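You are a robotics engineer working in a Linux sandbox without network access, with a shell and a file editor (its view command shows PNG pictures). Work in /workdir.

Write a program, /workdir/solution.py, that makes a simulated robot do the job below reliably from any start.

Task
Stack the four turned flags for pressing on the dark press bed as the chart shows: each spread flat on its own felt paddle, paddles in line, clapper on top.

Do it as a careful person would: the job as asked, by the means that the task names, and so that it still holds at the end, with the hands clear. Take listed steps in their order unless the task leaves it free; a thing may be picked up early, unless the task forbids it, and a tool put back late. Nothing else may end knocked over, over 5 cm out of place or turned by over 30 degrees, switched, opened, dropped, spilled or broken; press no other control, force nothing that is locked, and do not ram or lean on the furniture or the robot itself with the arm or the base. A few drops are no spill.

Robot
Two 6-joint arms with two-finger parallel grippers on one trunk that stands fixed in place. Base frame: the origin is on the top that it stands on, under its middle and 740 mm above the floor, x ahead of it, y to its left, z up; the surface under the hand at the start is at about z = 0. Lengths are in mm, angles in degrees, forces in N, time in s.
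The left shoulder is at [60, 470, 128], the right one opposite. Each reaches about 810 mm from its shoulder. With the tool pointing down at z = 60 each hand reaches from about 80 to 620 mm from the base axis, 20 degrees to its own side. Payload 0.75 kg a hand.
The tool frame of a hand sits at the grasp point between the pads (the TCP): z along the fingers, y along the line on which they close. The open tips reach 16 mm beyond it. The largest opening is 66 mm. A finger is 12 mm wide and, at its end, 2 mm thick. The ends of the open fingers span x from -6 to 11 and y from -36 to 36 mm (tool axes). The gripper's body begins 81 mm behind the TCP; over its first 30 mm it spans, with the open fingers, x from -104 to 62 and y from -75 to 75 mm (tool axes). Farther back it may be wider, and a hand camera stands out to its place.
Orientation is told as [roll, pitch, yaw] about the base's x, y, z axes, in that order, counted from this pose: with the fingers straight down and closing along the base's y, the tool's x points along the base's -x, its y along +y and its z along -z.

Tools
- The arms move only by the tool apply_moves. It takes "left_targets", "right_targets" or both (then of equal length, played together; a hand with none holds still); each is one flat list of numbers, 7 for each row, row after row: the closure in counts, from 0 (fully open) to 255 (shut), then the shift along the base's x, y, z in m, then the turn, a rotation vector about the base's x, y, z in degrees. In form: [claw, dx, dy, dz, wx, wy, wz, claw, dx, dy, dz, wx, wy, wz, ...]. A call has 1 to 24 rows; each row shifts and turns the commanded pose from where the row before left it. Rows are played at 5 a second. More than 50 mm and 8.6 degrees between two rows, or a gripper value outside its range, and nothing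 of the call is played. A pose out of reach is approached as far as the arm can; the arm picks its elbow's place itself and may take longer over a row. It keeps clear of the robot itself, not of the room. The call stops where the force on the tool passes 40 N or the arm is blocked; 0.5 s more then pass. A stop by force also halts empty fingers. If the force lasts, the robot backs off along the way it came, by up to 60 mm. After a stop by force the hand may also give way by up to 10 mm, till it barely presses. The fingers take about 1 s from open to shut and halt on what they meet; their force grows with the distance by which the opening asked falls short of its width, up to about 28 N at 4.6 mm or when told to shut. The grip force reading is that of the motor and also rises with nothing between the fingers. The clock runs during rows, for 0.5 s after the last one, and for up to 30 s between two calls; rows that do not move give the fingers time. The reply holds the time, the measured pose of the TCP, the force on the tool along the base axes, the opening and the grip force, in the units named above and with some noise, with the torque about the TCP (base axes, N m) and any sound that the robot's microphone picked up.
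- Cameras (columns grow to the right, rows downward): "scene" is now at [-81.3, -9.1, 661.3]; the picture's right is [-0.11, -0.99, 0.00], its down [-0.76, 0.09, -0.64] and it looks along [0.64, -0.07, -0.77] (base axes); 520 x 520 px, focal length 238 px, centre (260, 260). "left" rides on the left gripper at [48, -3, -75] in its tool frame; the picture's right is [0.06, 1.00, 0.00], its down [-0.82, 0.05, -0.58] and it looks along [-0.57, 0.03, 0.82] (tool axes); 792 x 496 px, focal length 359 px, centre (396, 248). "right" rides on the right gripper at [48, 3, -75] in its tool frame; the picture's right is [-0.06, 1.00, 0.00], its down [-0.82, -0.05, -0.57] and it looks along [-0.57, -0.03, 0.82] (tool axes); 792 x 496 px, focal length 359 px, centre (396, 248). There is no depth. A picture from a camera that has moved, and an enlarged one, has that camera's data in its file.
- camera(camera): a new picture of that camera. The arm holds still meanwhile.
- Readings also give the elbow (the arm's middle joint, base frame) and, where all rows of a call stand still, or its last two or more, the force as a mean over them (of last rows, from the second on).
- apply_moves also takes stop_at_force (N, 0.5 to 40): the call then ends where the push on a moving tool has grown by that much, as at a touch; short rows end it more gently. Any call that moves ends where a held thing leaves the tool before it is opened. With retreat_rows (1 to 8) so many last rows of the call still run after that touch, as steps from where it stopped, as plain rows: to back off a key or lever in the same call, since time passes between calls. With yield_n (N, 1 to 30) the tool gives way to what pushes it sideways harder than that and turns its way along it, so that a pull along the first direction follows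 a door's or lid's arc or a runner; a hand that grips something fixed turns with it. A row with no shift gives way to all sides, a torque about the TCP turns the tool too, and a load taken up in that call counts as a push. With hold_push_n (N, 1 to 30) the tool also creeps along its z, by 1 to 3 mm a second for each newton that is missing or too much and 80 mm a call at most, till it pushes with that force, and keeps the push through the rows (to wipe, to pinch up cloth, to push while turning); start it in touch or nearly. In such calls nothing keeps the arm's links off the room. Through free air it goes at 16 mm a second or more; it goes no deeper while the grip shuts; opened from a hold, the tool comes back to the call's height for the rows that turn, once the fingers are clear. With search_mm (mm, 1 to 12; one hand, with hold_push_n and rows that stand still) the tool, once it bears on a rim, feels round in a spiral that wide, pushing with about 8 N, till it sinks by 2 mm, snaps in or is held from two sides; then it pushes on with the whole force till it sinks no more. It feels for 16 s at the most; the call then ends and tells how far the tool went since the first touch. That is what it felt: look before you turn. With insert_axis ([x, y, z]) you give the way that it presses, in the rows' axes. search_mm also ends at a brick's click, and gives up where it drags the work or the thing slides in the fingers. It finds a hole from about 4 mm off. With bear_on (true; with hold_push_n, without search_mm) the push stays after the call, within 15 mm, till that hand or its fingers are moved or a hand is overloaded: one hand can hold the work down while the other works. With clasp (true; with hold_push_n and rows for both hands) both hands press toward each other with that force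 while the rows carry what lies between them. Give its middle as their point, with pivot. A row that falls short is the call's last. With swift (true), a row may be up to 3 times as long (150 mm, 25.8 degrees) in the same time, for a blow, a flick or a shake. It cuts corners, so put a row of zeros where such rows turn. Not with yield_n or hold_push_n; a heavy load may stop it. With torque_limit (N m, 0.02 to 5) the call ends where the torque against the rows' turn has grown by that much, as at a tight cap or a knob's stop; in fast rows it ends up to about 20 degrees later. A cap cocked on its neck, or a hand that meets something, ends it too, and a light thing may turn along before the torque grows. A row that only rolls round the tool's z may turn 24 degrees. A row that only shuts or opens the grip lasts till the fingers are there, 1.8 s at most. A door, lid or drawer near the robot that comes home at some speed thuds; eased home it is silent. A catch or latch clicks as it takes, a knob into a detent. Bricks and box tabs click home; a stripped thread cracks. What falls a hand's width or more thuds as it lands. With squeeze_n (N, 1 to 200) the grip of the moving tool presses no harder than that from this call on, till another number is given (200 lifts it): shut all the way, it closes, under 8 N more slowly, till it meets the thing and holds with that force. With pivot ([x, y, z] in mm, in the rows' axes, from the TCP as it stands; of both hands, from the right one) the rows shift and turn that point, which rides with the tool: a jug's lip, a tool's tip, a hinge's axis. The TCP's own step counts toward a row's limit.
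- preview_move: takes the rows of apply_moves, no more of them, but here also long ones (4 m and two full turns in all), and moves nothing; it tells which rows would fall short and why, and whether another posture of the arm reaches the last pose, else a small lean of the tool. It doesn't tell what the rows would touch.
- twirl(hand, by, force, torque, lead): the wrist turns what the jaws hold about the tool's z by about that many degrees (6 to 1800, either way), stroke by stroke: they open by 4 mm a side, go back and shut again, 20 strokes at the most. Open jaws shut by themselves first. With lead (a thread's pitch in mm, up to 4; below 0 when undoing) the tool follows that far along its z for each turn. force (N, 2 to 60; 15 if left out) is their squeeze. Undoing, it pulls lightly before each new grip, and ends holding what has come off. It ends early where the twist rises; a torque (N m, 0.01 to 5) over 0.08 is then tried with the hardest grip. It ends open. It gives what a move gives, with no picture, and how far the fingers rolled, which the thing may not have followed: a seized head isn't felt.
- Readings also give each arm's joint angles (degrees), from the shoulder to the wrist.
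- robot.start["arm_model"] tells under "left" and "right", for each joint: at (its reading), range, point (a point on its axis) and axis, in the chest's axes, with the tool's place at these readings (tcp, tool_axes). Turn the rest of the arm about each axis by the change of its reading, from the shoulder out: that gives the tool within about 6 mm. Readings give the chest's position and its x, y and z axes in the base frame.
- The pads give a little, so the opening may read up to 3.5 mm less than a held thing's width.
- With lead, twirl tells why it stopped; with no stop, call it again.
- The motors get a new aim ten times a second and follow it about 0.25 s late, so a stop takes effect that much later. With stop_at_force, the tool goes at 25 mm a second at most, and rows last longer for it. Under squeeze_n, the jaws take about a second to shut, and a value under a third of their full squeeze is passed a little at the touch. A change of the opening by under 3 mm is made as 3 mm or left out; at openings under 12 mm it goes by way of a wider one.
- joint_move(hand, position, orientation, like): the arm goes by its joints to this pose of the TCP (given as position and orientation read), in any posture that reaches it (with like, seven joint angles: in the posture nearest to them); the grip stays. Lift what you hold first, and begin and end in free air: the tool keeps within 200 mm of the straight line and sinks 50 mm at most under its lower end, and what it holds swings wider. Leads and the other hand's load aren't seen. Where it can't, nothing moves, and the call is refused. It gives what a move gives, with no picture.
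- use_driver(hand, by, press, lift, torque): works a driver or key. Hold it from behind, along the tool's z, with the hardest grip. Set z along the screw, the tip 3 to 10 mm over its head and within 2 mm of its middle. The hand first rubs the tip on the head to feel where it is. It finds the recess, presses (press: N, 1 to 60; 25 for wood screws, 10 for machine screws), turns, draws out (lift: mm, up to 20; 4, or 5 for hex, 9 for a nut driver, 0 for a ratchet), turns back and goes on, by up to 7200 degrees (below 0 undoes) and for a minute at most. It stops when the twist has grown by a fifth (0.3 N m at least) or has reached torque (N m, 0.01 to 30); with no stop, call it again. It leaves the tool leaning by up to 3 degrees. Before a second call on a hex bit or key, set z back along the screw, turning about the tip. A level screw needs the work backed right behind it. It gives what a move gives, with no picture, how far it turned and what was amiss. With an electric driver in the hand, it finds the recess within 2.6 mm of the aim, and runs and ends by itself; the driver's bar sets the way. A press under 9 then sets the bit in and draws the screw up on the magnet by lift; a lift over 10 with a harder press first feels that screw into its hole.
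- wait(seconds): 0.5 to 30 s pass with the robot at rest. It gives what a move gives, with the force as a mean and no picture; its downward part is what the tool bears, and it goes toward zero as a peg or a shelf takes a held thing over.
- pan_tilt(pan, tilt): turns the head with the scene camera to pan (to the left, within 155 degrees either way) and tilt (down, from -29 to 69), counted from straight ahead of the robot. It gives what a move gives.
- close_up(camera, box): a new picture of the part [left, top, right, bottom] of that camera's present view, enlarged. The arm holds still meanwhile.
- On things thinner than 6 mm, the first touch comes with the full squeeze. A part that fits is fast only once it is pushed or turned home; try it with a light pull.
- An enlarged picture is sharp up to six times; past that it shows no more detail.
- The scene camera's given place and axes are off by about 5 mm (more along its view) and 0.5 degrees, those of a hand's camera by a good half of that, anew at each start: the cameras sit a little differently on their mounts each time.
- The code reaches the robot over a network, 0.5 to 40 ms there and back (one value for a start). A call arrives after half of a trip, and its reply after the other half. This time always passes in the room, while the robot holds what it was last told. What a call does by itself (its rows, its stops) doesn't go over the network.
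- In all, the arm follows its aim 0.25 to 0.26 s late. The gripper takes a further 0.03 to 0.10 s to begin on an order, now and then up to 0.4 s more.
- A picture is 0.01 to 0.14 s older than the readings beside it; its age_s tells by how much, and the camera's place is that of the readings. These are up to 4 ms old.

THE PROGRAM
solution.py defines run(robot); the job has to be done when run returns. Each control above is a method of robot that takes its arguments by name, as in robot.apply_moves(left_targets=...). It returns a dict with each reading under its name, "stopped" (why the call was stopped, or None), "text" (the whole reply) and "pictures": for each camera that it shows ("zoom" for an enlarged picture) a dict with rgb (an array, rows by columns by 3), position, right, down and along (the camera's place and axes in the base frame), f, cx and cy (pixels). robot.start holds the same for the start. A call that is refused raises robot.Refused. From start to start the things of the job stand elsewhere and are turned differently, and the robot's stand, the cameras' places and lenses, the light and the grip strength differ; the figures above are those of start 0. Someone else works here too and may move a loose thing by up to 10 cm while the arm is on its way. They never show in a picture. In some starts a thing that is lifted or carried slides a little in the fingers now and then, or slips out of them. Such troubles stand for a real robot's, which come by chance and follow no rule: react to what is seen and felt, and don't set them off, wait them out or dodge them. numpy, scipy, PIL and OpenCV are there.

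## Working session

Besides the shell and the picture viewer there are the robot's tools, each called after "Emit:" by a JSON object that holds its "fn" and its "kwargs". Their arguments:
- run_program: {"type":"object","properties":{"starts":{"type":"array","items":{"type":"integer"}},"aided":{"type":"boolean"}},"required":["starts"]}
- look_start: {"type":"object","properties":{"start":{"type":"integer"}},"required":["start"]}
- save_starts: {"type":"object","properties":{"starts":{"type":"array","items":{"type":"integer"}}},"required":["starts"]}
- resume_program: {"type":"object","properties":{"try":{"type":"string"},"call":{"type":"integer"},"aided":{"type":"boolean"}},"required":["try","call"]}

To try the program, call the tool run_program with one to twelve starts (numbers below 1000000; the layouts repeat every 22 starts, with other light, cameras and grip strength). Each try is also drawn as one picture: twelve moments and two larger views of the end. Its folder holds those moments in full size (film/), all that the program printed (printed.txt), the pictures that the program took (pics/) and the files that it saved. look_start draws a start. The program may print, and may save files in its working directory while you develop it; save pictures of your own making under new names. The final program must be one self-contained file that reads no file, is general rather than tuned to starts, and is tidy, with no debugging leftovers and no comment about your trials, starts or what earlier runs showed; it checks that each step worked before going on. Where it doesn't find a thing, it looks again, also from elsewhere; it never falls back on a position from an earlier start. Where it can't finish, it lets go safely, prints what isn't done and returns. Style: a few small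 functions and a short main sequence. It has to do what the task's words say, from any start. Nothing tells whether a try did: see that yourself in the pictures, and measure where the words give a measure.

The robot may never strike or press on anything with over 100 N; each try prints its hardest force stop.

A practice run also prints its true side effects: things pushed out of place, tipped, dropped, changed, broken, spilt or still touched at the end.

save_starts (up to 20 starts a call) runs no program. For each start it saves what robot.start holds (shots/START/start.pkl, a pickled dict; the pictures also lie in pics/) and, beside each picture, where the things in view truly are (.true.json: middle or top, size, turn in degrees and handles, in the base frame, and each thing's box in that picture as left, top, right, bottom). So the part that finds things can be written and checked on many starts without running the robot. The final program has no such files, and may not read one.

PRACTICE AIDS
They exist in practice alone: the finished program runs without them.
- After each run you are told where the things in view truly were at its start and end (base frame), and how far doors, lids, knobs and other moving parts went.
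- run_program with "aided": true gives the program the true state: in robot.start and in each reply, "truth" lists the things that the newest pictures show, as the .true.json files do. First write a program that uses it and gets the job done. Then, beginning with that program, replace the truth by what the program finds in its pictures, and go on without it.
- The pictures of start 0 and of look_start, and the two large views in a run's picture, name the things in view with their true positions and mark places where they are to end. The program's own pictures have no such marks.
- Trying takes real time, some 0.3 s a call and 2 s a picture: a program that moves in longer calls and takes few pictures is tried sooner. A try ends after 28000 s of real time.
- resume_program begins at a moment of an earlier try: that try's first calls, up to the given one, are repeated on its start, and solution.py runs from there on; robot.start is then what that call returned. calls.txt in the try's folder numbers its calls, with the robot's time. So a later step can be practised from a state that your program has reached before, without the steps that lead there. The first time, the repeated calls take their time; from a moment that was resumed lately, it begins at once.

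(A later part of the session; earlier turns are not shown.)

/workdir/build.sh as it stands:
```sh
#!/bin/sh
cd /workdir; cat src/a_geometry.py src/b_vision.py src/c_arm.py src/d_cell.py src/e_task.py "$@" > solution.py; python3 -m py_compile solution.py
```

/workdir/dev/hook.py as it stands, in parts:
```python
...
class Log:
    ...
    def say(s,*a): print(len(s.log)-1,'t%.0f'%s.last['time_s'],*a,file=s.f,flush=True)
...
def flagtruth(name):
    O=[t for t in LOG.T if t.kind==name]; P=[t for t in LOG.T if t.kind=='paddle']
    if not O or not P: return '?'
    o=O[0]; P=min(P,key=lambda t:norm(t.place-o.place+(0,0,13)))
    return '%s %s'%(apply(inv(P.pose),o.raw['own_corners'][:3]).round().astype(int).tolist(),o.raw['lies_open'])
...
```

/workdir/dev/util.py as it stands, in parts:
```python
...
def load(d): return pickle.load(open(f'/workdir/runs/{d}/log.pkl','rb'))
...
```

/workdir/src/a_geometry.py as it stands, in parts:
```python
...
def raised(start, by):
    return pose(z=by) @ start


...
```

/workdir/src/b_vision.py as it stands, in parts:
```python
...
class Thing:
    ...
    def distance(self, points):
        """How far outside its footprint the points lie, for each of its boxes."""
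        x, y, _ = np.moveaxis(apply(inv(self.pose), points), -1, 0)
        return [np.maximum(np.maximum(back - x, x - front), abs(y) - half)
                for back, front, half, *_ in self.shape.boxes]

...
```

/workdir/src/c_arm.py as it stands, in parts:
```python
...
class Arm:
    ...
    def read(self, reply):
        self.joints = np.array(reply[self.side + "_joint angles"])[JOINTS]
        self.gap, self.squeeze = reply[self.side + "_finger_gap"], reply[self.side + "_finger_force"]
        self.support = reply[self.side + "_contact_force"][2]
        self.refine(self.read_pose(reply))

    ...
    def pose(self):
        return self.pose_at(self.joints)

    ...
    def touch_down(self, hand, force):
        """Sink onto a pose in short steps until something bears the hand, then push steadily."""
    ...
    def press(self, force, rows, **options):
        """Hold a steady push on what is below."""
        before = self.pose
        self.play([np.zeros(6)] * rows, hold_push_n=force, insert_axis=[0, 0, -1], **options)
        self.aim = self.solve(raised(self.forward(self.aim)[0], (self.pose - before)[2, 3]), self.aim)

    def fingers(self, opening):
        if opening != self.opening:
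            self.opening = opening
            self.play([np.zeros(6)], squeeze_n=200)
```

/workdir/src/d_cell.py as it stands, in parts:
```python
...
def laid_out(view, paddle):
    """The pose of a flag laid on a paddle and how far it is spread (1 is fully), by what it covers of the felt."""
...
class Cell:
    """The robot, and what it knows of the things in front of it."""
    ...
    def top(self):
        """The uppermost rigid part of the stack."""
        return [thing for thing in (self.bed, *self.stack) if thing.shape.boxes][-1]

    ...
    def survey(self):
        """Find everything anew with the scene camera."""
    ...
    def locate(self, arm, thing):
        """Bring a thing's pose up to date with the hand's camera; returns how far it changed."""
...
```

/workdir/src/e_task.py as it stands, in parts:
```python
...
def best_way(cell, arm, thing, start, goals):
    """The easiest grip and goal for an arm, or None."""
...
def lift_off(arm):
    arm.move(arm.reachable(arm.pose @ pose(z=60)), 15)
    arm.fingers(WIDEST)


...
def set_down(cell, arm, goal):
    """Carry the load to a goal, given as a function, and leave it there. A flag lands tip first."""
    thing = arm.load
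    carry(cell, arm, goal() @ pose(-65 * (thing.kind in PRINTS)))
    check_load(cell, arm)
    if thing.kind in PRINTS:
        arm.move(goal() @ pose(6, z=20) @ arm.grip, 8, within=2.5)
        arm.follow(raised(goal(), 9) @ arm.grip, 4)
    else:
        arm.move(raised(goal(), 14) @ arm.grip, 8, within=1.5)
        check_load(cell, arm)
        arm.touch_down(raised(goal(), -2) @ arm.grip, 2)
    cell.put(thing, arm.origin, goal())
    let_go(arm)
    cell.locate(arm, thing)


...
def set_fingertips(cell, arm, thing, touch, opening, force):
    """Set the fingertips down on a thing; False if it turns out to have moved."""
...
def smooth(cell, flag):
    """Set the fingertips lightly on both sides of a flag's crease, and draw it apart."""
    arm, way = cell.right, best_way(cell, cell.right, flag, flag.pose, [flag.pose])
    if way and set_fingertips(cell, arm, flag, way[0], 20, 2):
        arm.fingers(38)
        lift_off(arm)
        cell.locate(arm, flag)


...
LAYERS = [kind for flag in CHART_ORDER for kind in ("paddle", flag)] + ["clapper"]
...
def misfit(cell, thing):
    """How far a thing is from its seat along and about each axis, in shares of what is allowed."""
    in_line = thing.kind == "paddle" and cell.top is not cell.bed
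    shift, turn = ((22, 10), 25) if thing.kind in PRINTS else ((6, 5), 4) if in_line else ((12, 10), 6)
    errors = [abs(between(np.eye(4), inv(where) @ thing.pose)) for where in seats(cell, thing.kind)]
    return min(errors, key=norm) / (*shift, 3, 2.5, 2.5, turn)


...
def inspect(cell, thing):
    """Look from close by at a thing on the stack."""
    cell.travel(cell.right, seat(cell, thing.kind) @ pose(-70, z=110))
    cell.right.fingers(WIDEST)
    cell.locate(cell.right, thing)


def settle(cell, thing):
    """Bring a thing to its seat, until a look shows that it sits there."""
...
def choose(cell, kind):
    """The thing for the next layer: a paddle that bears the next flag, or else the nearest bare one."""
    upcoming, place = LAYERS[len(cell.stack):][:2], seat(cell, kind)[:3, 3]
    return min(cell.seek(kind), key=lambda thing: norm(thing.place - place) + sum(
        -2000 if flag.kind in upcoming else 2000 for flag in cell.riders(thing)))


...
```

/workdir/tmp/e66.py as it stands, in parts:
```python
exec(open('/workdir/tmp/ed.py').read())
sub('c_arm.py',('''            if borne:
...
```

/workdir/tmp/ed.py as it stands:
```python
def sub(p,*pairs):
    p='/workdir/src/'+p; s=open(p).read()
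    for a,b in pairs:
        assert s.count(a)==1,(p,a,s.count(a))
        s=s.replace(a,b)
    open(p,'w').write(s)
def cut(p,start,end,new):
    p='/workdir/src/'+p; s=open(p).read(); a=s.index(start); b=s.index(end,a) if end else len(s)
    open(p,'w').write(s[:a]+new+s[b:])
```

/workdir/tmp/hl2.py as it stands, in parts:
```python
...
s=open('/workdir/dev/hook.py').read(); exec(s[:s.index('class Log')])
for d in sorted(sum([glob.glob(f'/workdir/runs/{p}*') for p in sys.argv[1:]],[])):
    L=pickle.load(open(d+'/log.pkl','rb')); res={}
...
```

```bash
cd /workdir && cat > dev/e71.py <<'E'

def smooth(cell, flag):
    LOG.say('smooth wide')
    arm, way = cell.right, best_way(cell, cell.right, flag, flag.pose, [flag.pose])
    if way and set_fingertips(cell, arm, flag, pose(-12) @ way[0], 38, 2):
        arm.fingers(58); print('gap',arm.gap)
        lift_off(arm)
        cell.locate(arm, flag)
def _run(robot):
    cell=Cell(robot); cell.survey(); kind=LAYERS[len(cell.stack)]; flag=choose(cell,kind); inspect(cell,flag)
    for i in range(2):
        print(round(laid_out(cell.last_view,cell.top)[1],2),flagtruth(kind),misfit(cell,flag).round(1)); smooth(cell,flag)
    print(round(laid_out(cell.last_view,cell.top)[1],2),flagtruth(kind),misfit(cell,flag).round(1))
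E
python3 tmp/mkres2.py 13779 5 && ./build.sh dev/hook.py dev/e18.py dev/e71.py
```

```text
(no output)
```

Emit:
{"fn": "resume_program", "kwargs": {"try": "061_start13779", "call": 186, "aided": true}}

```text
start 13779: the program ran to its end; ended at 305 s after 48 calls; force stops 0; side effects: none; picture: runs/065_start13779/film.png
truly, at the start (base frame, mm): felt paddle middle [232.0, -32.0, 19.0], turned 89.0 degrees; felt paddle middle [277.0, 102.0, 19.0], turned -89.0 degrees; felt paddle middle [206.0, 231.0, 19.0], turned 95.0 degrees; felt paddle middle [266.0, 418.0, 19.0], turned 96.0 degrees; turned deer flag middle [394.0, -505.0, 1.0], its own corners [[420.0, -543.0, 1.0], [420.0, -467.0, 1.0], [320.0, -505.0, 1.0], [320.0, -505.0, 1.0]], 100% lying open; turned holly flag middle [267.0, -396.0, 1.0], its own corners [[291.0, -435.0, 1.0], [294.0, -360.0, 1.0], [194.0, -393.0, 0.0], [194.0, -393.0, 0.0]], 100% lying open; turned star flag middle [395.0, -394.0, 1.0], its own corners [[422.0, -432.0, 1.0], [421.0, -356.0, 1.0], [322.0, -394.0, 0.0], [322.0, -394.0, 0.0]], 100% lying open; turned forest flag middle [259.0, -521.0, 1.0], its own corners [[272.0, -564.0, 1.0], [296.0, -493.0, 1.0], [189.0, -499.0, 0.0], [189.0, -499.0, 0.0]], 100% lying open; wooden clapper middle [440.0, 118.0, 40.0], turned 22.0 degrees; dark press bed middle [378.0, -262.0, 24.0], turned -162.0 degrees; blue project board middle [337.0, 68.0, 6.0], turned -89.0 degrees; pressing chart middle [625.0, 36.0, 133.0], turned -92.0 degrees
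truly, at the end (base frame, mm): felt paddle middle [371.0, -263.0, 43.0], turned -71.0 degrees; felt paddle middle [373.0, -261.0, 56.0], turned -71.0 degrees; felt paddle middle [374.0, -262.0, 69.0], turned -71.0 degrees; felt paddle middle [267.0, 418.0, 19.0], turned 96.0 degrees; turned star flag middle [398.0, -254.0, 77.0], its own corners [[435.0, -279.0, 75.0], [408.0, -210.0, 75.0], [333.0, -279.0, 75.0], [333.0, -279.0, 75.0]], 100% lying open; turned forest flag middle [259.0, -521.0, 1.0], its own corners [[272.0, -564.0, 1.0], [296.0, -493.0, 1.0], [189.0, -499.0, 0.0], [189.0, -499.0, 0.0]], 100% lying open; wooden clapper middle [440.0, 118.0, 40.0], turned 22.0 degrees; dark press bed middle [378.0, -262.0, 24.0], turned -162.0 degrees; blue project board middle [337.0, 68.0, 6.0], turned -89.0 degrees; pressing chart middle [625.0, 36.0, 133.0], turned -92.0 degrees
0.78 [[40, -34, 13], [38, 38, 14], [-42, 0, 16]] 0.93 [0.1 0.1 0.  0.  0.  0.1]
gap 57.4
0.89 [[42, -35, 13], [39, 37, 14], [-52, -2, 13]] 1.0 [0.  0.  0.  0.  0.  0.1]
gap 57.1
0.92 [[34, -36, 13], [31, 38, 13], [-62, -3, 13]] 1.0 [0.3 0.  0.  0.  0.  0.1]
```

```bash
cd /workdir && python3 tmp/mkres.py 059_start12223 198 && echo '
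_i2=Cell.__init__
def i2(c,r): _i2(c,r); c.pinched|=set(LAYERS[1:len(c.stack)+1:2])
Cell.__init__=i2' > dev/e72.py && ./build.sh dev/hook.py dev/e18.py dev/e72.py dev/e71.py
```

```text
059_start12223 198 5 ['board', 'bed', 'paddle', 'deer', 'paddle', 'holly', 'paddle', 'paddle', 'clapper', 'star', 'forest']
```

Emit:
{"fn": "resume_program", "kwargs": {"try": "059_start12223", "call": 198, "aided": true}}

```text
start 12223: the program ran to its end; ended at 328 s after 36 calls; force stops 1, the hardest at 48 N; side effects: turned star is still touched; picture: runs/066_start12223/film.png
truly, at the start (base frame, mm): felt paddle middle [290.0, -62.0, 19.0], turned -90.0 degrees; felt paddle middle [291.0, 68.0, 19.0], turned -90.0 degrees; felt paddle middle [321.0, 221.0, 19.0], turned 94.0 degrees; felt paddle middle [251.0, 384.0, 19.0], turned -108.0 degrees; turned deer flag middle [394.0, -505.0, 1.0], its own corners [[420.0, -543.0, 1.0], [420.0, -467.0, 1.0], [320.0, -505.0, 1.0], [320.0, -505.0, 1.0]], 100% lying open; turned holly flag middle [267.0, -396.0, 1.0], its own corners [[291.0, -435.0, 1.0], [294.0, -360.0, 1.0], [194.0, -393.0, 0.0], [194.0, -393.0, 0.0]], 100% lying open; turned star flag middle [395.0, -394.0, 1.0], its own corners [[422.0, -432.0, 1.0], [421.0, -356.0, 1.0], [322.0, -394.0, 0.0], [322.0, -394.0, 0.0]], 100% lying open; turned forest flag middle [259.0, -521.0, 1.0], its own corners [[272.0, -564.0, 1.0], [296.0, -493.0, 1.0], [189.0, -499.0, 0.0], [189.0, -499.0, 0.0]], 100% lying open; wooden clapper middle [452.0, 55.0, 40.0], turned -161.0 degrees; dark press bed middle [364.0, -302.0, 23.0], turned 177.0 degrees; blue project board middle [351.0, 33.0, 6.0], turned -90.0 degrees; pressing chart middle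 [625.0, 50.0, 133.0], turned -90.0 degrees
truly, at the end (base frame, mm): felt paddle middle [351.0, -272.0, 42.0], turned -91.0 degrees; felt paddle middle [351.0, -273.0, 55.0], turned -91.0 degrees; felt paddle middle [351.0, -274.0, 68.0], turned -91.0 degrees; felt paddle middle [252.0, 394.0, 19.0], turned -108.0 degrees; turned star flag middle [389.0, -274.0, 76.0], its own corners [[413.0, -311.0, 74.0], [411.0, -239.0, 78.0], [319.0, -269.0, 74.0], [319.0, -269.0, 74.0]], 100% lying open; turned forest flag middle [259.0, -521.0, 1.0], its own corners [[272.0, -564.0, 1.0], [296.0, -493.0, 1.0], [189.0, -499.0, 0.0], [189.0, -499.0, 0.0]], 100% lying open; wooden clapper middle [452.0, 65.0, 40.0], turned -161.0 degrees; dark press bed middle [359.0, -270.0, 23.0], turned 180.0 degrees; blue project board middle [351.0, 43.0, 6.0], turned -90.0 degrees; pressing chart middle [625.0, 50.0, 133.0], turned -90.0 degrees
0.83 [[51, -25, 30], [29, 35, 22], [-43, -10, 13]] 0.89 [0.5 0.3 0.  0.  0.  0.3]
gap 57.5
0.94 [[50, -34, 15], [32, 37, 14], [-52, -13, 12]] 1.0 [0.1 0.4 0.  0.  0.  0.5]
CRASH
```

```bash
cd /workdir && awk '$1>=10' runs/066_start12223/dev.txt | grep "^[0-9]" | cut -c1-150 | grep -v "RES\|length\|seated" | tail -32; python3 - <<'E'
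exec(open('/workdir/tmp/common.py').read())
L=load('066_start12223')
for i in range(len(L)-6,len(L)-1):
    n,k,r=L[i]; print(i,n,{a:(np.round(b[:7],4).tolist() if 'targets' in a else b) for a,b in k.items()},r.get('right_position'),r.get('right_contact_force'),r.get('right_finger_gap'))
E
```

```text
10 t306     move r (394 -279 164|96 t0.0) n1 [ 0.1 -1.  -0.3  0.1  0.4 -0.1] F [-6. -2. -2.]
11 t306   look r [ 3.6 -4.  -0.2  0.7  0.2 -0.1] 459/477 star 35/66 (396 -279 73|6 t0.0) err[15 -4 -9|-3] T 0.89
12 t308     move r (382 -278 114|98 t0.0) n1 [-1.7  0.2 -1.3 -0.2  0.   0.2] F [2. 0. 3.]
13 t308   look r [-1.5  1.5 -0.2  0.   0.2 -0.1] 289/297 star 38/65 (387 -278 73|8 t0.0) err[5 -3 -9|-1] T 0.89
15 t310     move r (384 -278 100|98 t0.0) n1 [ 0.5 -0.1  0.8  0.1 -0.3  0.2] F [1. 2. 3.]
16 t311       step (384 -278 95|98 t0.0) [ 0.4 -0.2  0.1] Fz 3.6
17 t312       step (384 -278 93|98 t0.0) [-0.2  0.4 -0.2] Fz 3.3
18 t313       step (384 -278 91|98 t0.0) [-0.7 -0.1 -0.7] Fz 10.3
19 t314     press (384 -278 92|98 t0.2) gap 38.0 F [-0.6, -0.1, 2.4]
21 t316     move r (383 -278 152|98 t0.2) n1 [-0.4  0.6 -2.8  0.2 -0.2  0. ] F [ 0.  1. -5.]
23 t318   look r [-1.   1.3  0.2 -0.2  0.1  0.1] 410/429 star 55/66 (387 -281 73|11 t0.0) err[8 -3 -1|4] T 1.0
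23 t318 smooth wide
24 t319     move r (385 -281 164|101 t0.0) n1 [ 0.8 -0.1 -1.  -0.1  0.2 -0.1] F [ 0.  0. -5.]
25 t319   look r [-1.5  1.6  0.  -0.1  0.1 -0. ] 447/466 star 54/66 (387 -280 73|11 t0.0) err[8 -3 -1|4] T 1.0
26 t320     move r (385 -281 114|101 t0.0) n1 [ 1.2  0.6 -2.3 -0.1  0.  -0.1] F [1. 1. 3.]
27 t320   look r [-1.8  1.8  0.5  0.   0.1 -0.1] 298/306 star 56/66 (387 -280 73|11 t0.0) err[8 -3 -1|4] T 1.0
29 t323     move r (385 -281 100|101 t0.0) n1 [ 0.1  0.7 -1.1 -0.1  0.2  0. ] F [ 1. -0.  3.]
30 t324       step (385 -281 95|101 t0.0) [-0.7  0.3 -1.1] Fz 3.6
31 t324       step (385 -281 93|101 t0.0) [-1.  -0.1 -0.8] Fz 2.8
32 t325       step (385 -281 91|101 t0.0) [-0.9 -0.1 -1.8] Fz 3.5
33 t326       step (385 -281 89|101 t0.0) [-0.9 -0.1 -1.6] Fz 6.1
34 t327       step (385 -281 87|101 t0.0) [-1.4 -0.2 -3.4] Fz 15.7
35 t328 !! stopped in row 4 (right hand): the force on the tool passed its limit at 48 N (the readings are from after the stop); the commanded pose is
35 t328   xx press the right arm was stopped: stopped in row 4 (right hand): the force on the tool passed its limit at 48 N (the readings are from aft
35 t328 Traceback (most recent call last):
36 t328 END c[ 274 -251    0  -53] p[ 299 -598   23   17] p[ 299 -598   36   17] p[ 300 -599   49   17] deer? holly? star[[45, -36, 13], [41, 36, 17],
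31 apply_moves {'right_targets': [108.0, 0.0, 0.0, -0.002, -0.0002, -0.0001, -0.0006]} [382.5, -275.5, 93.0] [0.4, -0.2, 2.8] 38.0
32 apply_moves {'right_targets': [108.0, 0.0001, 0.0001, -0.001, 0.0802, -0.1339, -0.0006]} [382.4, -275.5, 92.0] [0.5, 0.0, 3.5] 38.0
33 apply_moves {'right_targets': [108.0, -0.0001, -0.0, -0.003, -0.0806, 0.1336, -0.0006]} [382.4, -275.5, 89.8] [0.1, -0.7, 6.1] 37.8
34 apply_moves {'right_targets': [108.0, 0.0, 0.0, -0.002, -0.0002, -0.0001, -0.0006]} [382.9, -275.4, 89.6] [0.3, -0.2, 15.7] 38.5
35 apply_moves {'right_targets': [108.0, 0.0, 0.0, 0.0, 0.0, 0.0, 0.0], 'hold_push_n': 2, 'insert_axis': [0, 0, -1]} [382.8, -275.6, 91.5] [1.4, 0.4, 0.9] 35.0
```

```bash
cd /workdir && cat > tmp/e73.py <<'E'
exec(open('/workdir/tmp/ed.py').read())
sub('e_task.py',('''    """Set the fingertips lightly on both sides of a flag's crease, and draw it apart."""''','''    """Set the fingertips lightly on a flag, well to both sides of its crease, and draw it apart."""'''),
('''set_fingertips(cell, arm, flag, way[0], 20, 2):
        arm.fingers(38)''','''set_fingertips(cell, arm, flag, pose(-12) @ way[0], 38, 2):
        arm.fingers(58)'''),
('''        arm.touch_down(raised(goal(), -2) @ arm.grip, 2)
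''','''        arm.touch_down(raised(goal(), -2) @ arm.grip, 2)
        if thing.kind == "clapper" and cell.top.distance(goal()[:3, 3])[0] < 0:
            arm.press(10, 10)
'''))
E
python3 tmp/e73.py; python3 tmp/mkres2.py 13335 8 && ./build.sh dev/hook.py dev/e18.py
```

```text
(no output)
```

Emit:
{"fn": "resume_program", "kwargs": {"try": "061_start13335", "call": 304, "aided": true}}

```text
start 13335: the program ran to its end; ended at 436 s after 45 calls; force stops 0; side effects: none; picture: runs/067_start13335/film.png
truly, at the start (base frame, mm): felt paddle middle [286.0, -41.0, 19.0], turned -91.0 degrees; felt paddle middle [287.0, 89.0, 19.0], turned -91.0 degrees; felt paddle middle [228.0, 219.0, 19.0], turned 83.0 degrees; felt paddle middle [247.0, 400.0, 19.0], turned 5.0 degrees; turned deer flag middle [394.0, -505.0, 1.0], its own corners [[420.0, -543.0, 1.0], [420.0, -467.0, 1.0], [320.0, -505.0, 1.0], [320.0, -505.0, 1.0]], 100% lying open; turned holly flag middle [267.0, -396.0, 1.0], its own corners [[291.0, -435.0, 1.0], [294.0, -360.0, 1.0], [194.0, -393.0, 0.0], [194.0, -393.0, 0.0]], 100% lying open; turned star flag middle [395.0, -394.0, 1.0], its own corners [[422.0, -432.0, 1.0], [421.0, -356.0, 1.0], [322.0, -394.0, 0.0], [322.0, -394.0, 0.0]], 100% lying open; turned forest flag middle [259.0, -521.0, 1.0], its own corners [[272.0, -564.0, 1.0], [296.0, -493.0, 1.0], [189.0, -499.0, 0.0], [189.0, -499.0, 0.0]], 100% lying open; wooden clapper middle [451.0, 117.0, 40.0], turned 83.0 degrees; dark press bed middle [315.0, -247.0, 24.0], turned 14.0 degrees
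truly, at the end (base frame, mm): felt paddle middle [310.0, -249.0, 43.0], turned -76.0 degrees; felt paddle middle [308.0, -248.0, 56.0], turned -76.0 degrees; felt paddle middle [308.0, -247.0, 69.0], turned -76.0 degrees; felt paddle middle [305.0, -246.0, 82.0], turned -75.0 degrees; wooden clapper middle [320.0, -243.0, 117.0], turned -75.0 degrees; dark press bed middle [315.0, -247.0, 24.0], turned 14.0 degrees
The stack is complete.
```

```bash
cd /workdir && cat > dev/e74.py <<'E'

_flatten=flatten
def flatten(cell,flag):
    smooth(cell,flag); settle(cell,flag); _flatten(cell,flag)
E
./build.sh dev/hook.py dev/e74.py; python3 -c "print([(n,n%22) for n in (14112,14223,14334,14445,14556,14667,14778,14889)])"
```

```text
[(14112, 10), (14223, 11), (14334, 12), (14445, 13), (14556, 14), (14667, 15), (14778, 16), (14889, 17)]
```

Emit:
{"fn": "run_program", "kwargs": {"starts": [14112,14223,14334,14445,14556,14667,14778,14889], "aided": true}}

```text
start 14112: the program ran to its end; ended at 565 s after 285 calls; force stops 2, the hardest at 50 N; side effects: turned holly is still touched; picture: runs/068_start14112/film.png
truly, at the start (base frame, mm): felt paddle middle [284.0, -30.0, 19.0], turned -90.0 degrees; felt paddle middle [285.0, 100.0, 19.0], turned -90.0 degrees; felt paddle middle [286.0, 230.0, 19.0], turned -90.0 degrees; felt paddle middle [308.0, 439.0, 19.0], turned 73.0 degrees; turned deer flag middle [394.0, -505.0, 1.0], its own corners [[420.0, -543.0, 1.0], [420.0, -467.0, 1.0], [320.0, -505.0, 1.0], [320.0, -505.0, 1.0]], 100% lying open; turned holly flag middle [267.0, -396.0, 1.0], its own corners [[291.0, -435.0, 1.0], [294.0, -360.0, 1.0], [193.0, -393.0, 0.0], [193.0, -393.0, 0.0]], 100% lying open; turned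 star flag middle [395.0, -394.0, 1.0], its own corners [[422.0, -432.0, 1.0], [420.0, -356.0, 1.0], [322.0, -394.0, 0.0], [322.0, -394.0, 0.0]], 100% lying open; turned forest flag middle [259.0, -521.0, 1.0], its own corners [[272.0, -565.0, 1.0], [295.0, -493.0, 1.0], [189.0, -500.0, 0.0], [189.0, -500.0, 0.0]], 100% lying open; wooden clapper middle [442.0, 153.0, 40.0], turned 171.0 degrees; dark press bed middle [357.0, -235.0, 24.0], turned -106.0 degrees; blue project board middle [345.0, 64.0, 6.0], turned -90.0 degrees; pressing chart middle [624.0, 53.0, 133.0], turned -91.0 degrees
truly, at the end (base frame, mm): felt paddle middle [350.0, -234.0, 43.0], turned -106.0 degrees; felt paddle middle [350.0, -233.0, 56.0], turned -106.0 degrees; felt paddle middle [286.0, 230.0, 19.0], turned -90.0 degrees; felt paddle middle [308.0, 439.0, 19.0], turned 73.0 degrees; turned holly flag middle [352.0, -485.0, 261.0], its own corners [[362.0, -489.0, 290.0], [322.0, -475.0, 274.0], [386.0, -465.0, 219.0], [386.0, -465.0, 219.0]], 47% lying open; turned star flag middle [395.0, -394.0, 1.0], its own corners [[422.0, -432.0, 1.0], [420.0, -356.0, 1.0], [322.0, -394.0, 0.0], [322.0, -394.0, 0.0]], 100% lying open; turned forest flag middle [259.0, -521.0, 1.0], its own corners [[272.0, -565.0, 1.0], [295.0, -493.0, 1.0], [189.0, -500.0, 0.0], [189.0, -500.0, 0.0]], 100% lying open; wooden clapper middle [442.0, 153.0, 40.0], turned 171.0 degrees; dark press bed middle [357.0, -235.0, 24.0], turned -106.0 degrees
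Looking again: the right arm was stopped: stopped in row 4 (right hand): the force on the tool passed its limit at 45 N (the readings are from after the stop); the commanded pose is now the measured one
Looking again: the right arm was stopped: stopped in row 1 (right hand): the force on the tool passed its limit at 50 N (the readings are from after the stop); the commanded pose is now the measured one
Looking again: the holly is not where it was
Looking again: the holly is not where it was
Looking again: the holly is not where it was
Looking again: the holly is not where it was
Looking again: the holly is not where it was
Looking again: the holly is not where it was
Not stacked: holly, paddle, star, paddle, forest, clapper

start 14223: the program ran to its end; ended at 643 s after 440 calls; force stops 1, the hardest at 49 N; side effects: none; picture: runs/068_start14223/film.png
truly, at the start (base frame, mm): felt paddle middle [282.0, -35.0, 19.0], turned -90.0 degrees; felt paddle middle [281.0, 95.0, 19.0], turned -90.0 degrees; felt paddle middle [280.0, 225.0, 19.0], turned -90.0 degrees; felt paddle middle [266.0, 403.0, 19.0], turned 99.0 degrees; turned deer flag middle [394.0, -505.0, 1.0], its own corners [[420.0, -543.0, 1.0], [420.0, -467.0, 1.0], [320.0, -505.0, 1.0], [320.0, -505.0, 1.0]], 100% lying open; turned holly flag middle [267.0, -396.0, 1.0], its own corners [[291.0, -435.0, 1.0], [294.0, -360.0, 1.0], [194.0, -393.0, 0.0], [194.0, -393.0, 0.0]], 100% lying open; turned star flag middle [395.0, -394.0, 1.0], its own corners [[422.0, -432.0, 1.0], [421.0, -356.0, 1.0], [322.0, -394.0, 0.0], [322.0, -394.0, 0.0]], 100% lying open; turned forest flag middle [259.0, -521.0, 1.0], its own corners [[272.0, -564.0, 1.0], [296.0, -493.0,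 1.0], [189.0, -499.0, 0.0], [189.0, -499.0, 0.0]], 100% lying open; wooden clapper middle [444.0, 132.0, 40.0], turned -2.0 degrees; dark press bed middle [320.0, -247.0, 24.0], turned -101.0 degrees; blue project board middle [341.0, 61.0, 6.0], turned -90.0 degrees; pressing chart middle [625.0, 95.0, 133.0], turned -92.0 degrees
truly, at the end (base frame, mm): felt paddle middle [310.0, -244.0, 43.0], turned -101.0 degrees; felt paddle middle [309.0, -242.0, 56.0], turned -101.0 degrees; felt paddle middle [308.0, -240.0, 69.0], turned -101.0 degrees; felt paddle middle [264.0, -12.0, 19.0], turned -91.0 degrees; turned deer flag middle [341.0, -253.0, 49.0], its own corners [[358.0, -296.0, 49.0], [375.0, -222.0, 49.0], [269.0, -236.0, 48.0], [269.0, -236.0, 48.0]], 100% lying open; turned star flag middle [326.0, -305.0, 62.0], its own corners [[336.0, -301.0, 104.0], [358.0, -328.0, 39.0], [261.0, -292.0, 36.0], [261.0, -292.0, 36.0]], 46% lying open; turned forest flag middle [259.0, -521.0, 1.0], its own corners [[272.0, -564.0, 1.0], [296.0, -493.0, 1.0], [189.0, -499.0, 0.0], [189.0, -499.0, 0.0]], 100% lying open; wooden clapper middle [444.0, 132.0, 40.0], turned -2.0 degrees; dark press bed middle [320.0, -246.0, 24.0], turned -101.0 degrees
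Looking again: the right arm was stopped: stopped in row 9 (right hand): the held thing left the tool; the commanded pose is now the measured one
Looking again: the stack is not as it was left
Looking again: the right arm fell short of [199.   0.  38.]
Looking again: the right arm was stopped: stopped in row 1 (right hand): the force on the tool passed its limit at 49 N (the readings are from after the stop); the commanded pose is now the measured one
Looking again: the star is not where it was
Looking again: the star is not where it was
Looking again: the star is not where it was
Looking again: the star is not where it was
Not stacked: star, paddle, forest, clapper

start 14334: the program ran to its end; ended at 455 s after 394 calls; force stops 0; side effects: none; picture: runs/068_start14334/film.png
truly, at the start (base frame, mm): felt paddle middle [278.0, -59.0, 19.0], turned -89.0 degrees; felt paddle middle [276.0, 71.0, 19.0], turned -89.0 degrees; felt paddle middle [273.0, 201.0, 19.0], turned -89.0 degrees; felt paddle middle [245.0, 357.0, 19.0], turned -55.0 degrees; turned deer flag middle [394.0, -505.0, 1.0], its own corners [[420.0, -543.0, 1.0], [420.0, -467.0, 1.0], [320.0, -505.0, 1.0], [320.0, -505.0, 1.0]], 100% lying open; turned holly flag middle [267.0, -396.0, 1.0], its own corners [[291.0, -435.0, 1.0], [294.0, -360.0, 1.0], [193.0, -393.0, 0.0], [193.0, -393.0, 0.0]], 100% lying open; turned star flag middle [395.0, -394.0, 1.0], its own corners [[422.0, -432.0, 1.0], [420.0, -356.0, 1.0], [322.0, -394.0, 0.0], [322.0, -394.0, 0.0]], 100% lying open; turned forest flag middle [259.0, -521.0, 1.0], its own corners [[272.0, -565.0, 1.0], [295.0, -493.0, 1.0], [189.0, -500.0, 0.0], [189.0, -500.0, 0.0]], 100% lying open; wooden clapper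 middle [433.0, 91.0, 40.0], turned 85.0 degrees; dark press bed middle [312.0, -238.0, 24.0], turned -89.0 degrees; blue project board middle [336.0, 37.0, 6.0], turned -89.0 degrees; pressing chart middle [627.0, 69.0, 133.0], turned -90.0 degrees
truly, at the end (base frame, mm): felt paddle middle [303.0, -238.0, 43.0], turned -88.0 degrees; felt paddle middle [304.0, -239.0, 56.0], turned -88.0 degrees; felt paddle middle [304.0, -238.0, 69.0], turned -88.0 degrees; felt paddle middle [302.0, -238.0, 82.0], turned -88.0 degrees; turned forest flag middle [351.0, -235.0, 88.0], its own corners [[380.0, -271.0, 88.0], [376.0, -196.0, 88.0], [279.0, -239.0, 88.0], [279.0, -239.0, 88.0]], 100% lying open; wooden clapper middle [319.0, -235.0, 117.0], turned -88.0 degrees; dark press bed middle [312.0, -238.0, 24.0], turned -89.0 degrees
The stack is complete.

start 14445: the program ran to its end; ended at 512 s after 403 calls; force stops 0; side effects: none; picture: runs/068_start14445/film.png
truly, at the start (base frame, mm): felt paddle middle [290.0, -62.0, 19.0], turned -90.0 degrees; felt paddle middle [291.0, 68.0, 19.0], turned -90.0 degrees; felt paddle middle [321.0, 220.0, 19.0], turned 94.0 degrees; felt paddle middle [251.0, 384.0, 19.0], turned -108.0 degrees; turned deer flag middle [394.0, -505.0, 1.0], its own corners [[420.0, -543.0, 1.0], [420.0, -467.0, 1.0], [320.0, -505.0, 1.0], [320.0, -505.0, 1.0]], 100% lying open; turned holly flag middle [267.0, -396.0, 1.0], its own corners [[291.0, -435.0, 1.0], [294.0, -360.0, 1.0], [193.0, -393.0, 0.0], [193.0, -393.0, 0.0]], 100% lying open; turned star flag middle [395.0, -394.0, 1.0], its own corners [[422.0, -432.0, 1.0], [420.0, -356.0, 1.0], [322.0, -394.0, 0.0], [322.0, -394.0, 0.0]],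 100% lying open; turned forest flag middle [259.0, -521.0, 1.0], its own corners [[272.0, -565.0, 1.0], [295.0, -493.0, 1.0], [189.0, -500.0, 0.0], [189.0, -500.0, 0.0]], 100% lying open; wooden clapper middle [452.0, 55.0, 40.0], turned -161.0 degrees; dark press bed middle [364.0, -302.0, 23.0], turned 177.0 degrees
truly, at the end (base frame, mm): felt paddle middle [351.0, -265.0, 42.0], turned -91.0 degrees; felt paddle middle [352.0, -264.0, 55.0], turned -90.0 degrees; felt paddle middle [352.0, -264.0, 68.0], turned -90.0 degrees; felt paddle middle [352.0, -263.0, 81.0], turned -90.0 degrees; turned forest flag middle [384.0, -264.0, 87.0], its own corners [[411.0, -301.0, 86.0], [409.0, -226.0, 87.0], [311.0, -268.0, 87.0], [311.0, -268.0, 87.0]], 100% lying open; wooden clapper middle [370.0, -263.0, 116.0], turned 91.0 degrees; dark press bed middle [359.0, -265.0, 23.0], turned 180.0 degrees
The stack is complete.

start 14556: the program ran to its end; ended at 464 s after 381 calls; force stops 0; side effects: none; picture: runs/068_start14556/film.png
truly, at the start (base frame, mm): felt paddle middle [290.0, -45.0, 19.0], turned -90.0 degrees; felt paddle middle [169.0, 95.0, 16.0], turned -93.0 degrees; felt paddle middle [290.0, 215.0, 19.0], turned -90.0 degrees; felt paddle middle [276.0, 395.0, 19.0], turned -113.0 degrees; turned deer flag middle [394.0, -505.0, 1.0], its own corners [[420.0, -543.0, 1.0], [420.0, -467.0, 1.0], [320.0, -505.0, 1.0], [320.0, -505.0, 1.0]], 100% lying open; turned holly flag middle [267.0, -396.0, 1.0], its own corners [[291.0, -435.0, 1.0], [294.0, -360.0, 1.0], [194.0, -393.0, 0.0], [194.0, -393.0, 0.0]], 100% lying open; turned star flag middle [395.0, -394.0, 1.0], its own corners [[422.0, -432.0, 1.0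], [421.0, -356.0, 1.0], [322.0, -394.0, 0.0], [322.0, -394.0, 0.0]], 100% lying open; turned forest flag middle [259.0, -521.0, 1.0], its own corners [[272.0, -564.0, 1.0], [296.0, -493.0, 1.0], [189.0, -499.0, 0.0], [189.0, -499.0, 0.0]], 100% lying open; wooden clapper middle [426.0, 77.0, 40.0], turned -104.0 degrees; dark press bed middle [312.0, -229.0, 24.0], turned 20.0 degrees; blue project board middle [350.0, 50.0, 6.0], turned -90.0 degrees; pressing chart middle [625.0, 50.0, 133.0], turned -90.0 degrees
truly, at the end (base frame, mm): felt paddle middle [305.0, -232.0, 43.0], turned -70.0 degrees; felt paddle middle [305.0, -234.0, 56.0], turned -70.0 degrees; felt paddle middle [304.0, -236.0, 69.0], turned -71.0 degrees; felt paddle middle [304.0, -236.0, 82.0], turned -70.0 degrees; wooden clapper middle [320.0, -232.0, 117.0], turned 110.0 degrees; dark press bed middle [312.0, -229.0, 24.0], turned 20.0 degrees
The stack is complete.

start 14667: the program ran to its end; ended at 460 s after 362 calls; force stops 0; side effects: none; picture: runs/068_start14667/film.png
truly, at the start (base frame, mm): felt paddle middle [236.0, -48.0, 19.0], turned -87.0 degrees; felt paddle middle [271.0, 86.0, 19.0], turned -92.0 degrees; felt paddle middle [276.0, 216.0, 19.0], turned -92.0 degrees; felt paddle middle [292.0, 377.0, 19.0], turned 39.0 degrees; turned deer flag middle [394.0, -505.0, 1.0], its own corners [[420.0, -543.0, 1.0], [420.0, -467.0, 1.0], [320.0, -505.0, 1.0], [320.0, -505.0, 1.0]], 100% lying open; turned holly flag middle [267.0, -396.0, 1.0], its own corners [[291.0, -435.0, 1.0], [294.0, -360.0, 1.0], [194.0, -393.0, 0.0], [194.0, -393.0, 0.0]], 100% lying open; turned star flag middle [395.0, -394.0, 1.0], its own corners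 [[422.0, -432.0, 1.0], [421.0, -356.0, 1.0], [322.0, -394.0, 0.0], [322.0, -394.0, 0.0]], 100% lying open; turned forest flag middle [259.0, -521.0, 1.0], its own corners [[272.0, -564.0, 1.0], [296.0, -493.0, 1.0], [189.0, -499.0, 0.0], [189.0, -499.0, 0.0]], 100% lying open; wooden clapper middle [434.0, 15.0, 40.0], turned -2.0 degrees; dark press bed middle [312.0, -268.0, 24.0], turned -69.0 degrees; blue project board middle [330.0, 49.0, 6.0], turned -92.0 degrees; pressing chart middle [617.0, 91.0, 133.0], turned -90.0 degrees
truly, at the end (base frame, mm): felt paddle middle [292.0, -229.0, 43.0], turned -69.0 degrees; felt paddle middle [291.0, -228.0, 56.0], turned -69.0 degrees; felt paddle middle [290.0, -229.0, 69.0], turned -69.0 degrees; felt paddle middle [289.0, -230.0, 82.0], turned -69.0 degrees; turned star flag middle [335.0, -210.0, 75.0], its own corners [[374.0, -233.0, 75.0], [344.0, -166.0, 75.0], [268.0, -239.0, 75.0], [268.0, -239.0, 75.0]], 100% lying open; wooden clapper middle [301.0, -223.0, 117.0], turned -69.0 degrees; dark press bed middle [299.0, -228.0, 24.0], turned -69.0 degrees
The stack is complete.

start 14778: the program ran to its end; ended at 500 s after 390 calls; force stops 0; side effects: none; picture: runs/068_start14778/film.png
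truly, at the start (base frame, mm): felt paddle middle [283.0, -41.0, 19.0], turned -90.0 degrees; felt paddle middle [283.0, 89.0, 19.0], turned -90.0 degrees; felt paddle middle [282.0, 219.0, 19.0], turned -90.0 degrees; felt paddle middle [294.0, 429.0, 19.0], turned -5.0 degrees; turned deer flag middle [394.0, -505.0, 1.0], its own corners [[420.0, -543.0, 1.0], [420.0, -467.0, 1.0], [320.0, -505.0, 1.0], [320.0, -505.0, 1.0]], 100% lying open; turned holly flag middle [267.0, -396.0, 1.0], its own corners [[291.0, -435.0, 1.0], [294.0, -360.0, 1.0], [193.0, -393.0, 0.0], [193.0, -393.0, 0.0]], 100% lying open; turned star flag middle [395.0, -394.0, 1.0], its own corners [[422.0, -432.0, 1.0], [420.0, -356.0, 1.0], [322.0, -394.0, 0.0], [322.0, -394.0, 0.0]], 100% lying open; turned forest flag middle [259.0, -521.0, 1.0], its own corners [[272.0, -565.0, 1.0], [295.0, -493.0, 1.0], [189.0, -500.0, 0.0], [189.0, -500.0, 0.0]], 100% lying open; wooden clapper middle [446.0, -97.0, 40.0], turned 104.0 degrees; dark press bed middle [372.0, -296.0, 23.0], turned 104.0 degrees
truly, at the end (base frame, mm): felt paddle middle [361.0, -276.0, 42.0], turned -79.0 degrees; felt paddle middle [360.0, -275.0, 55.0], turned -78.0 degrees; felt paddle middle [360.0, -275.0, 68.0], turned -79.0 degrees; felt paddle middle [359.0, -273.0, 81.0], turned -78.0 degrees; turned forest flag middle [398.0, -266.0, 87.0], its own corners [[432.0, -296.0, 87.0], [414.0, -223.0, 88.0], [327.0, -284.0, 87.0], [327.0, -284.0, 87.0]], 100% lying open; wooden clapper middle [384.0, -269.0, 116.0], turned 102.0 degrees; dark press bed middle [370.0, -275.0, 23.0], turned 101.0 degrees
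The stack is complete.

start 14889: the program ran to its end; ended at 457 s after 381 calls; force stops 0; side effects: none; picture: runs/068_start14889/film.png
truly, at the start (base frame, mm): felt paddle middle [255.0, 9.0, 19.0], turned -94.0 degrees; felt paddle middle [264.0, 139.0, 19.0], turned -94.0 degrees; felt paddle middle [272.0, 268.0, 19.0], turned -94.0 degrees; felt paddle middle [282.0, 449.0, 19.0], turned 153.0 degrees; turned deer flag middle [394.0, -505.0, 1.0], its own corners [[420.0, -543.0, 1.0], [420.0, -467.0, 1.0], [320.0, -505.0, 1.0], [320.0, -505.0, 1.0]], 100% lying open; turned holly flag middle [267.0, -396.0, 1.0], its own corners [[291.0, -435.0, 1.0], [294.0, -360.0, 1.0], [194.0, -393.0, 0.0], [194.0, -393.0, 0.0]], 100% lying open; turned star flag middle [395.0, -394.0, 1.0], its own corners [[422.0, -432.0, 1.0], [421.0, -356.0, 1.0], [322.0, -394.0, 0.0], [322.0, -394.0, 0.0]], 100% lying open; turned forest flag middle [259.0, -521.0, 1.0], its own corners [[272.0, -564.0, 1.0], [296.0, -493.0, 1.0], [189.0, -499.0, 0.0], [189.0, -499.0, 0.0]], 100% lying open; wooden clapper middle [424.0, 62.0, 40.0], turned -4.0 degrees; dark press bed middle [334.0, -222.0, 24.0], turned -166.0 degrees; blue project board middle [321.0, 100.0, 6.0], turned -94.0 degrees; pressing chart middle [621.0, 48.0, 133.0], turned -91.0 degrees
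truly, at the end (base frame, mm): felt paddle middle [328.0, -225.0, 43.0], turned -76.0 degrees; felt paddle middle [327.0, -224.0, 56.0], turned -76.0 degrees; felt paddle middle [328.0, -225.0, 69.0], turned -77.0 degrees; felt paddle middle [327.0, -224.0, 82.0], turned -76.0 degrees; wooden clapper middle [347.0, -217.0, 117.0], turned -76.0 degrees; dark press bed middle [334.0, -222.0, 24.0], turned -166.0 degrees
The stack is complete.
```

```bash
cd /workdir; cat > tmp/sm.py <<'E'
exec(open('/workdir/tmp/common.py').read())
import re
for d in sorted(sum([glob.glob(f'/workdir/runs/{p}*') for p in sys.argv[1:]],[])):
    T=open(d+'/dev.txt').read().splitlines(); L=load(d[14:])
    for i,l in enumerate(T):
        if re.match(r'\d+ t\d+ smooth',l):
            steps=[];out=''; before=[x for x in T[:i] if ' RES ' in x][-1]; pressed=False
            for m in T[i+1:]:
                w=m.split()
                if len(w)<3: continue
                if w[2]=='step': steps.append('%s:%s'%(m.split(']')[0].split()[-1].strip('['),w[-1]))
                if w[2]=='press': pressed=True; c=int(w[0]); out+=' P%s g%s>%s'%(L[c][2]['right_contact_force'][2],L[c][2]['right_finger_gap'],L[c+1][2]['right_finger_gap'])
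                if w[2]=='!!': out+=' STOP'; pressed=True
                if w[2]=='RES' and pressed: 
                    f=lambda x:(lambda C:'%.0f/z%d'%(norm((C[0]+C[1])/2-C[2]),C[:,2].max()-11))(np.array(eval(x[x.index('[['):x.index(']]')+2]))) if '[[' in x else '?'
                    out+=' '+f(before)+'>'+f(m); break
            print(d[23:],l.split()[0],l.split()[-1][:4],*steps[-3:],out)
E
python3 tmp/sm.py 068 059 057 056
```

```text
9001 54 deer -0.7:4.6 -0.2:3.5 -1.5:9.1  P3.9 g19.6>37.2 85/z2>92/z2
9304 74 deer -0.5:2.7 -0.4:3.2 -1.3:7.4  P5.7 g20.2>38.0 74/z5>89/z5
10232 58 deer -0.6:3.5 -1.2:4.7 -2.6:16.5  P1.9 g20.0>37.6 84/z2>93/z2
10010 207 star -0.9:4.1 -1.3:6.3 -3.:10.5  P3.9 g19.5>38.2 84/z7>94/z3
12223 198 star 0.3:3.8 0.5:3.6 -1.1:7.3  P1.4 g20.0>30.8 85/z19>96/z85
12223 218 star -0.1:2.5 0.3:10.6 0.9:3.4  P8.6 g29.8>3.0 P6.6 g3.0>3.0 95/z44>89/z3
12223 334 fore 0.7:0.0 -0.6:4.1 -2.5:11.3  P3.1 g20.5>37.5 84/z14>95/z4
12445 64 deer -0.3:4.4 -1.9:4.0 -1.7:9.3  P3.3 g19.9>37.8 82/z5>81/z4
12445 201 star -2.2:5.6 -3.5:5.1 -5.1:11.6  P3.4 g19.9>37.4 87/z15>96/z7
12667 176 holl -0.3:2.3 -1.2:3.2 -2.5:15.5  P1.3 g19.2>38.1 83/z3>91/z3
12667 348 fore 0.1:3.5 -1.5:3.1 -0.9:8.6  P4.0 g19.2>37.7 83/z11>95/z8
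14112 53 deer -0.1:3.1 -1.5:5.9 -3.5:11.9  P1.9 g38.0>58.0 93/z2>98/z2
14112 119 holl -0.5:3.1 -0.3:4.7 -2.:14.4  STOP 93/z3>92/z2
14112 138 holl -0.5:3.3 -0.8:7.9 -0.7:3.2  P1.5 g38.0>53.8 STOP P10.2 g29.4>2.1 P9.2 g2.1>1.9 92/z2>98/z19
14112 177 holl -1.2:4.2 -0.9:3.3 -2.9:9.2  P4.9 g37.8>51.5 98/z19>91/z82
14223 70 deer -0.3:2.9 -0.5:12.9  P2.1 g37.6>57.4 94/z2>98/z2
14223 129 holl 0.8:3.8 -0.2:3.4 -1.6:8.5  P2.3 g38.1>57.9 90/z2>96/z2
14223 225 star -0.4:3.2 -0.6:4.9 -2.4:8.6  P1.7 g37.8>57.9 94/z3>97/z2
14223 343 holl 0.2:3.4 -0.4:4.2 -2.2:15.7  P0.7 g38.1>57.9 98/z3>99/z2
14223 385 star 0.4:2.0 -0.7:2.9 -2.4:15.5  P-0.6 g38.1>53.9 STOP
14334 54 deer -1.9:3.2 -1.6:4.7 -3.2:8.6  P3.1 g38.0>57.5 94/z2>99/z2
14334 121 holl -0.5:4.6 -1.6:7.6 -3.3:14.5  P3.3 g38.0>57.8 88/z3>97/z3
14334 210 star 0.6:3.5 -0.8:4.3 -1.7:9.2  P5.2 g37.8>57.5 90/z4>98/z3
14334 305 fore -1.3:3.6 -1.5:4.6 -3.:12.0  P3.0 g37.8>57.5 94/z3>99/z3
14445 66 deer 0.8:4.2 -0.4:2.9 -1.3:6.9  P4.9 g37.8>57.3 94/z13>95/z10
14445 128 holl -0.8:3.1 -1.3:6.1 -3.:13.0  P0.5 g37.8>57.9 94/z3>98/z3
14445 218 star -0.5:3.0 -1.2:4.1 -2.7:16.4  P1.6 g38.1>57.9 93/z3>98/z3
14445 317 fore 0.2:4.1 0.4:3.7 -1.2:12.2  P1.8 g37.8>57.6 83/z4>98/z3
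14556 53 deer -0.1:3.6 0.3:3.7 -1.5:7.5  P2.7 g37.7>57.4 87/z7>98/z2
14556 115 holl -0.6:4.1 -1.3:7.3 -3.:15.4  P1.2 g37.7>57.4 93/z2>99/z2
14556 208 star 0.5:3.7 -0.4:2.6 -1.7:10.1  P3.3 g37.7>57.7 90/z3>98/z2
14556 299 fore 0.3:4.0 0.1:4.1 -1.:11.3  P2.2 g37.7>57.7 92/z5>97/z3
14667 65 deer 1.3:1.7 0.2:2.1 -1.6:12.0  P2.0 g37.7>57.2 91/z3>98/z2
14667 131 holl 0.2:3.6 -1.:3.7 -2.5:12.9  P1.1 g37.8>57.3 85/z3>98/z2
14667 220 star 0.3:3.4 0.:7.8  P6.8 g38.0>57.4 92/z2>97/z2
14667 314 fore -0.1:3.5 -0.4:3.2 -2.:7.3  P3.9 g37.8>57.4 92/z3>97/z3
14778 66 deer -0.1:3.1 -1.7:7.0  P3.2 g37.8>57.7 88/z3>98/z3
14778 137 holl 0.4:3.7 -0.5:8.9  P2.7 g37.9>57.4 92/z15>97/z10
14778 248 star 0.1:4.1 -0.9:11.5  P2.1 g37.8>57.7 90/z16>96/z6
14778 338 fore -1.5:4.1 -1.1:3.1 -1.8:6.4  P4.7 g37.9>57.8 86/z7>98/z4
14889 54 deer 0.2:4.0 -1.6:5.6 -3.3:16.8  P0.9 g37.6>57.4 86/z3>98/z2
14889 135 holl -0.4:2.8 -0.9:1.3 -2.8:15.3  P-0.3 g37.6>57.6 92/z5>99/z3
14889 230 star 0.2:4.7 -0.7:8.7  P3.0 g38.1>57.9 85/z3>97/z4
14889 327 fore -0.6:3.2 -1.:8.4  P5.0 g37.8>57.6 77/z10>90/z4
```

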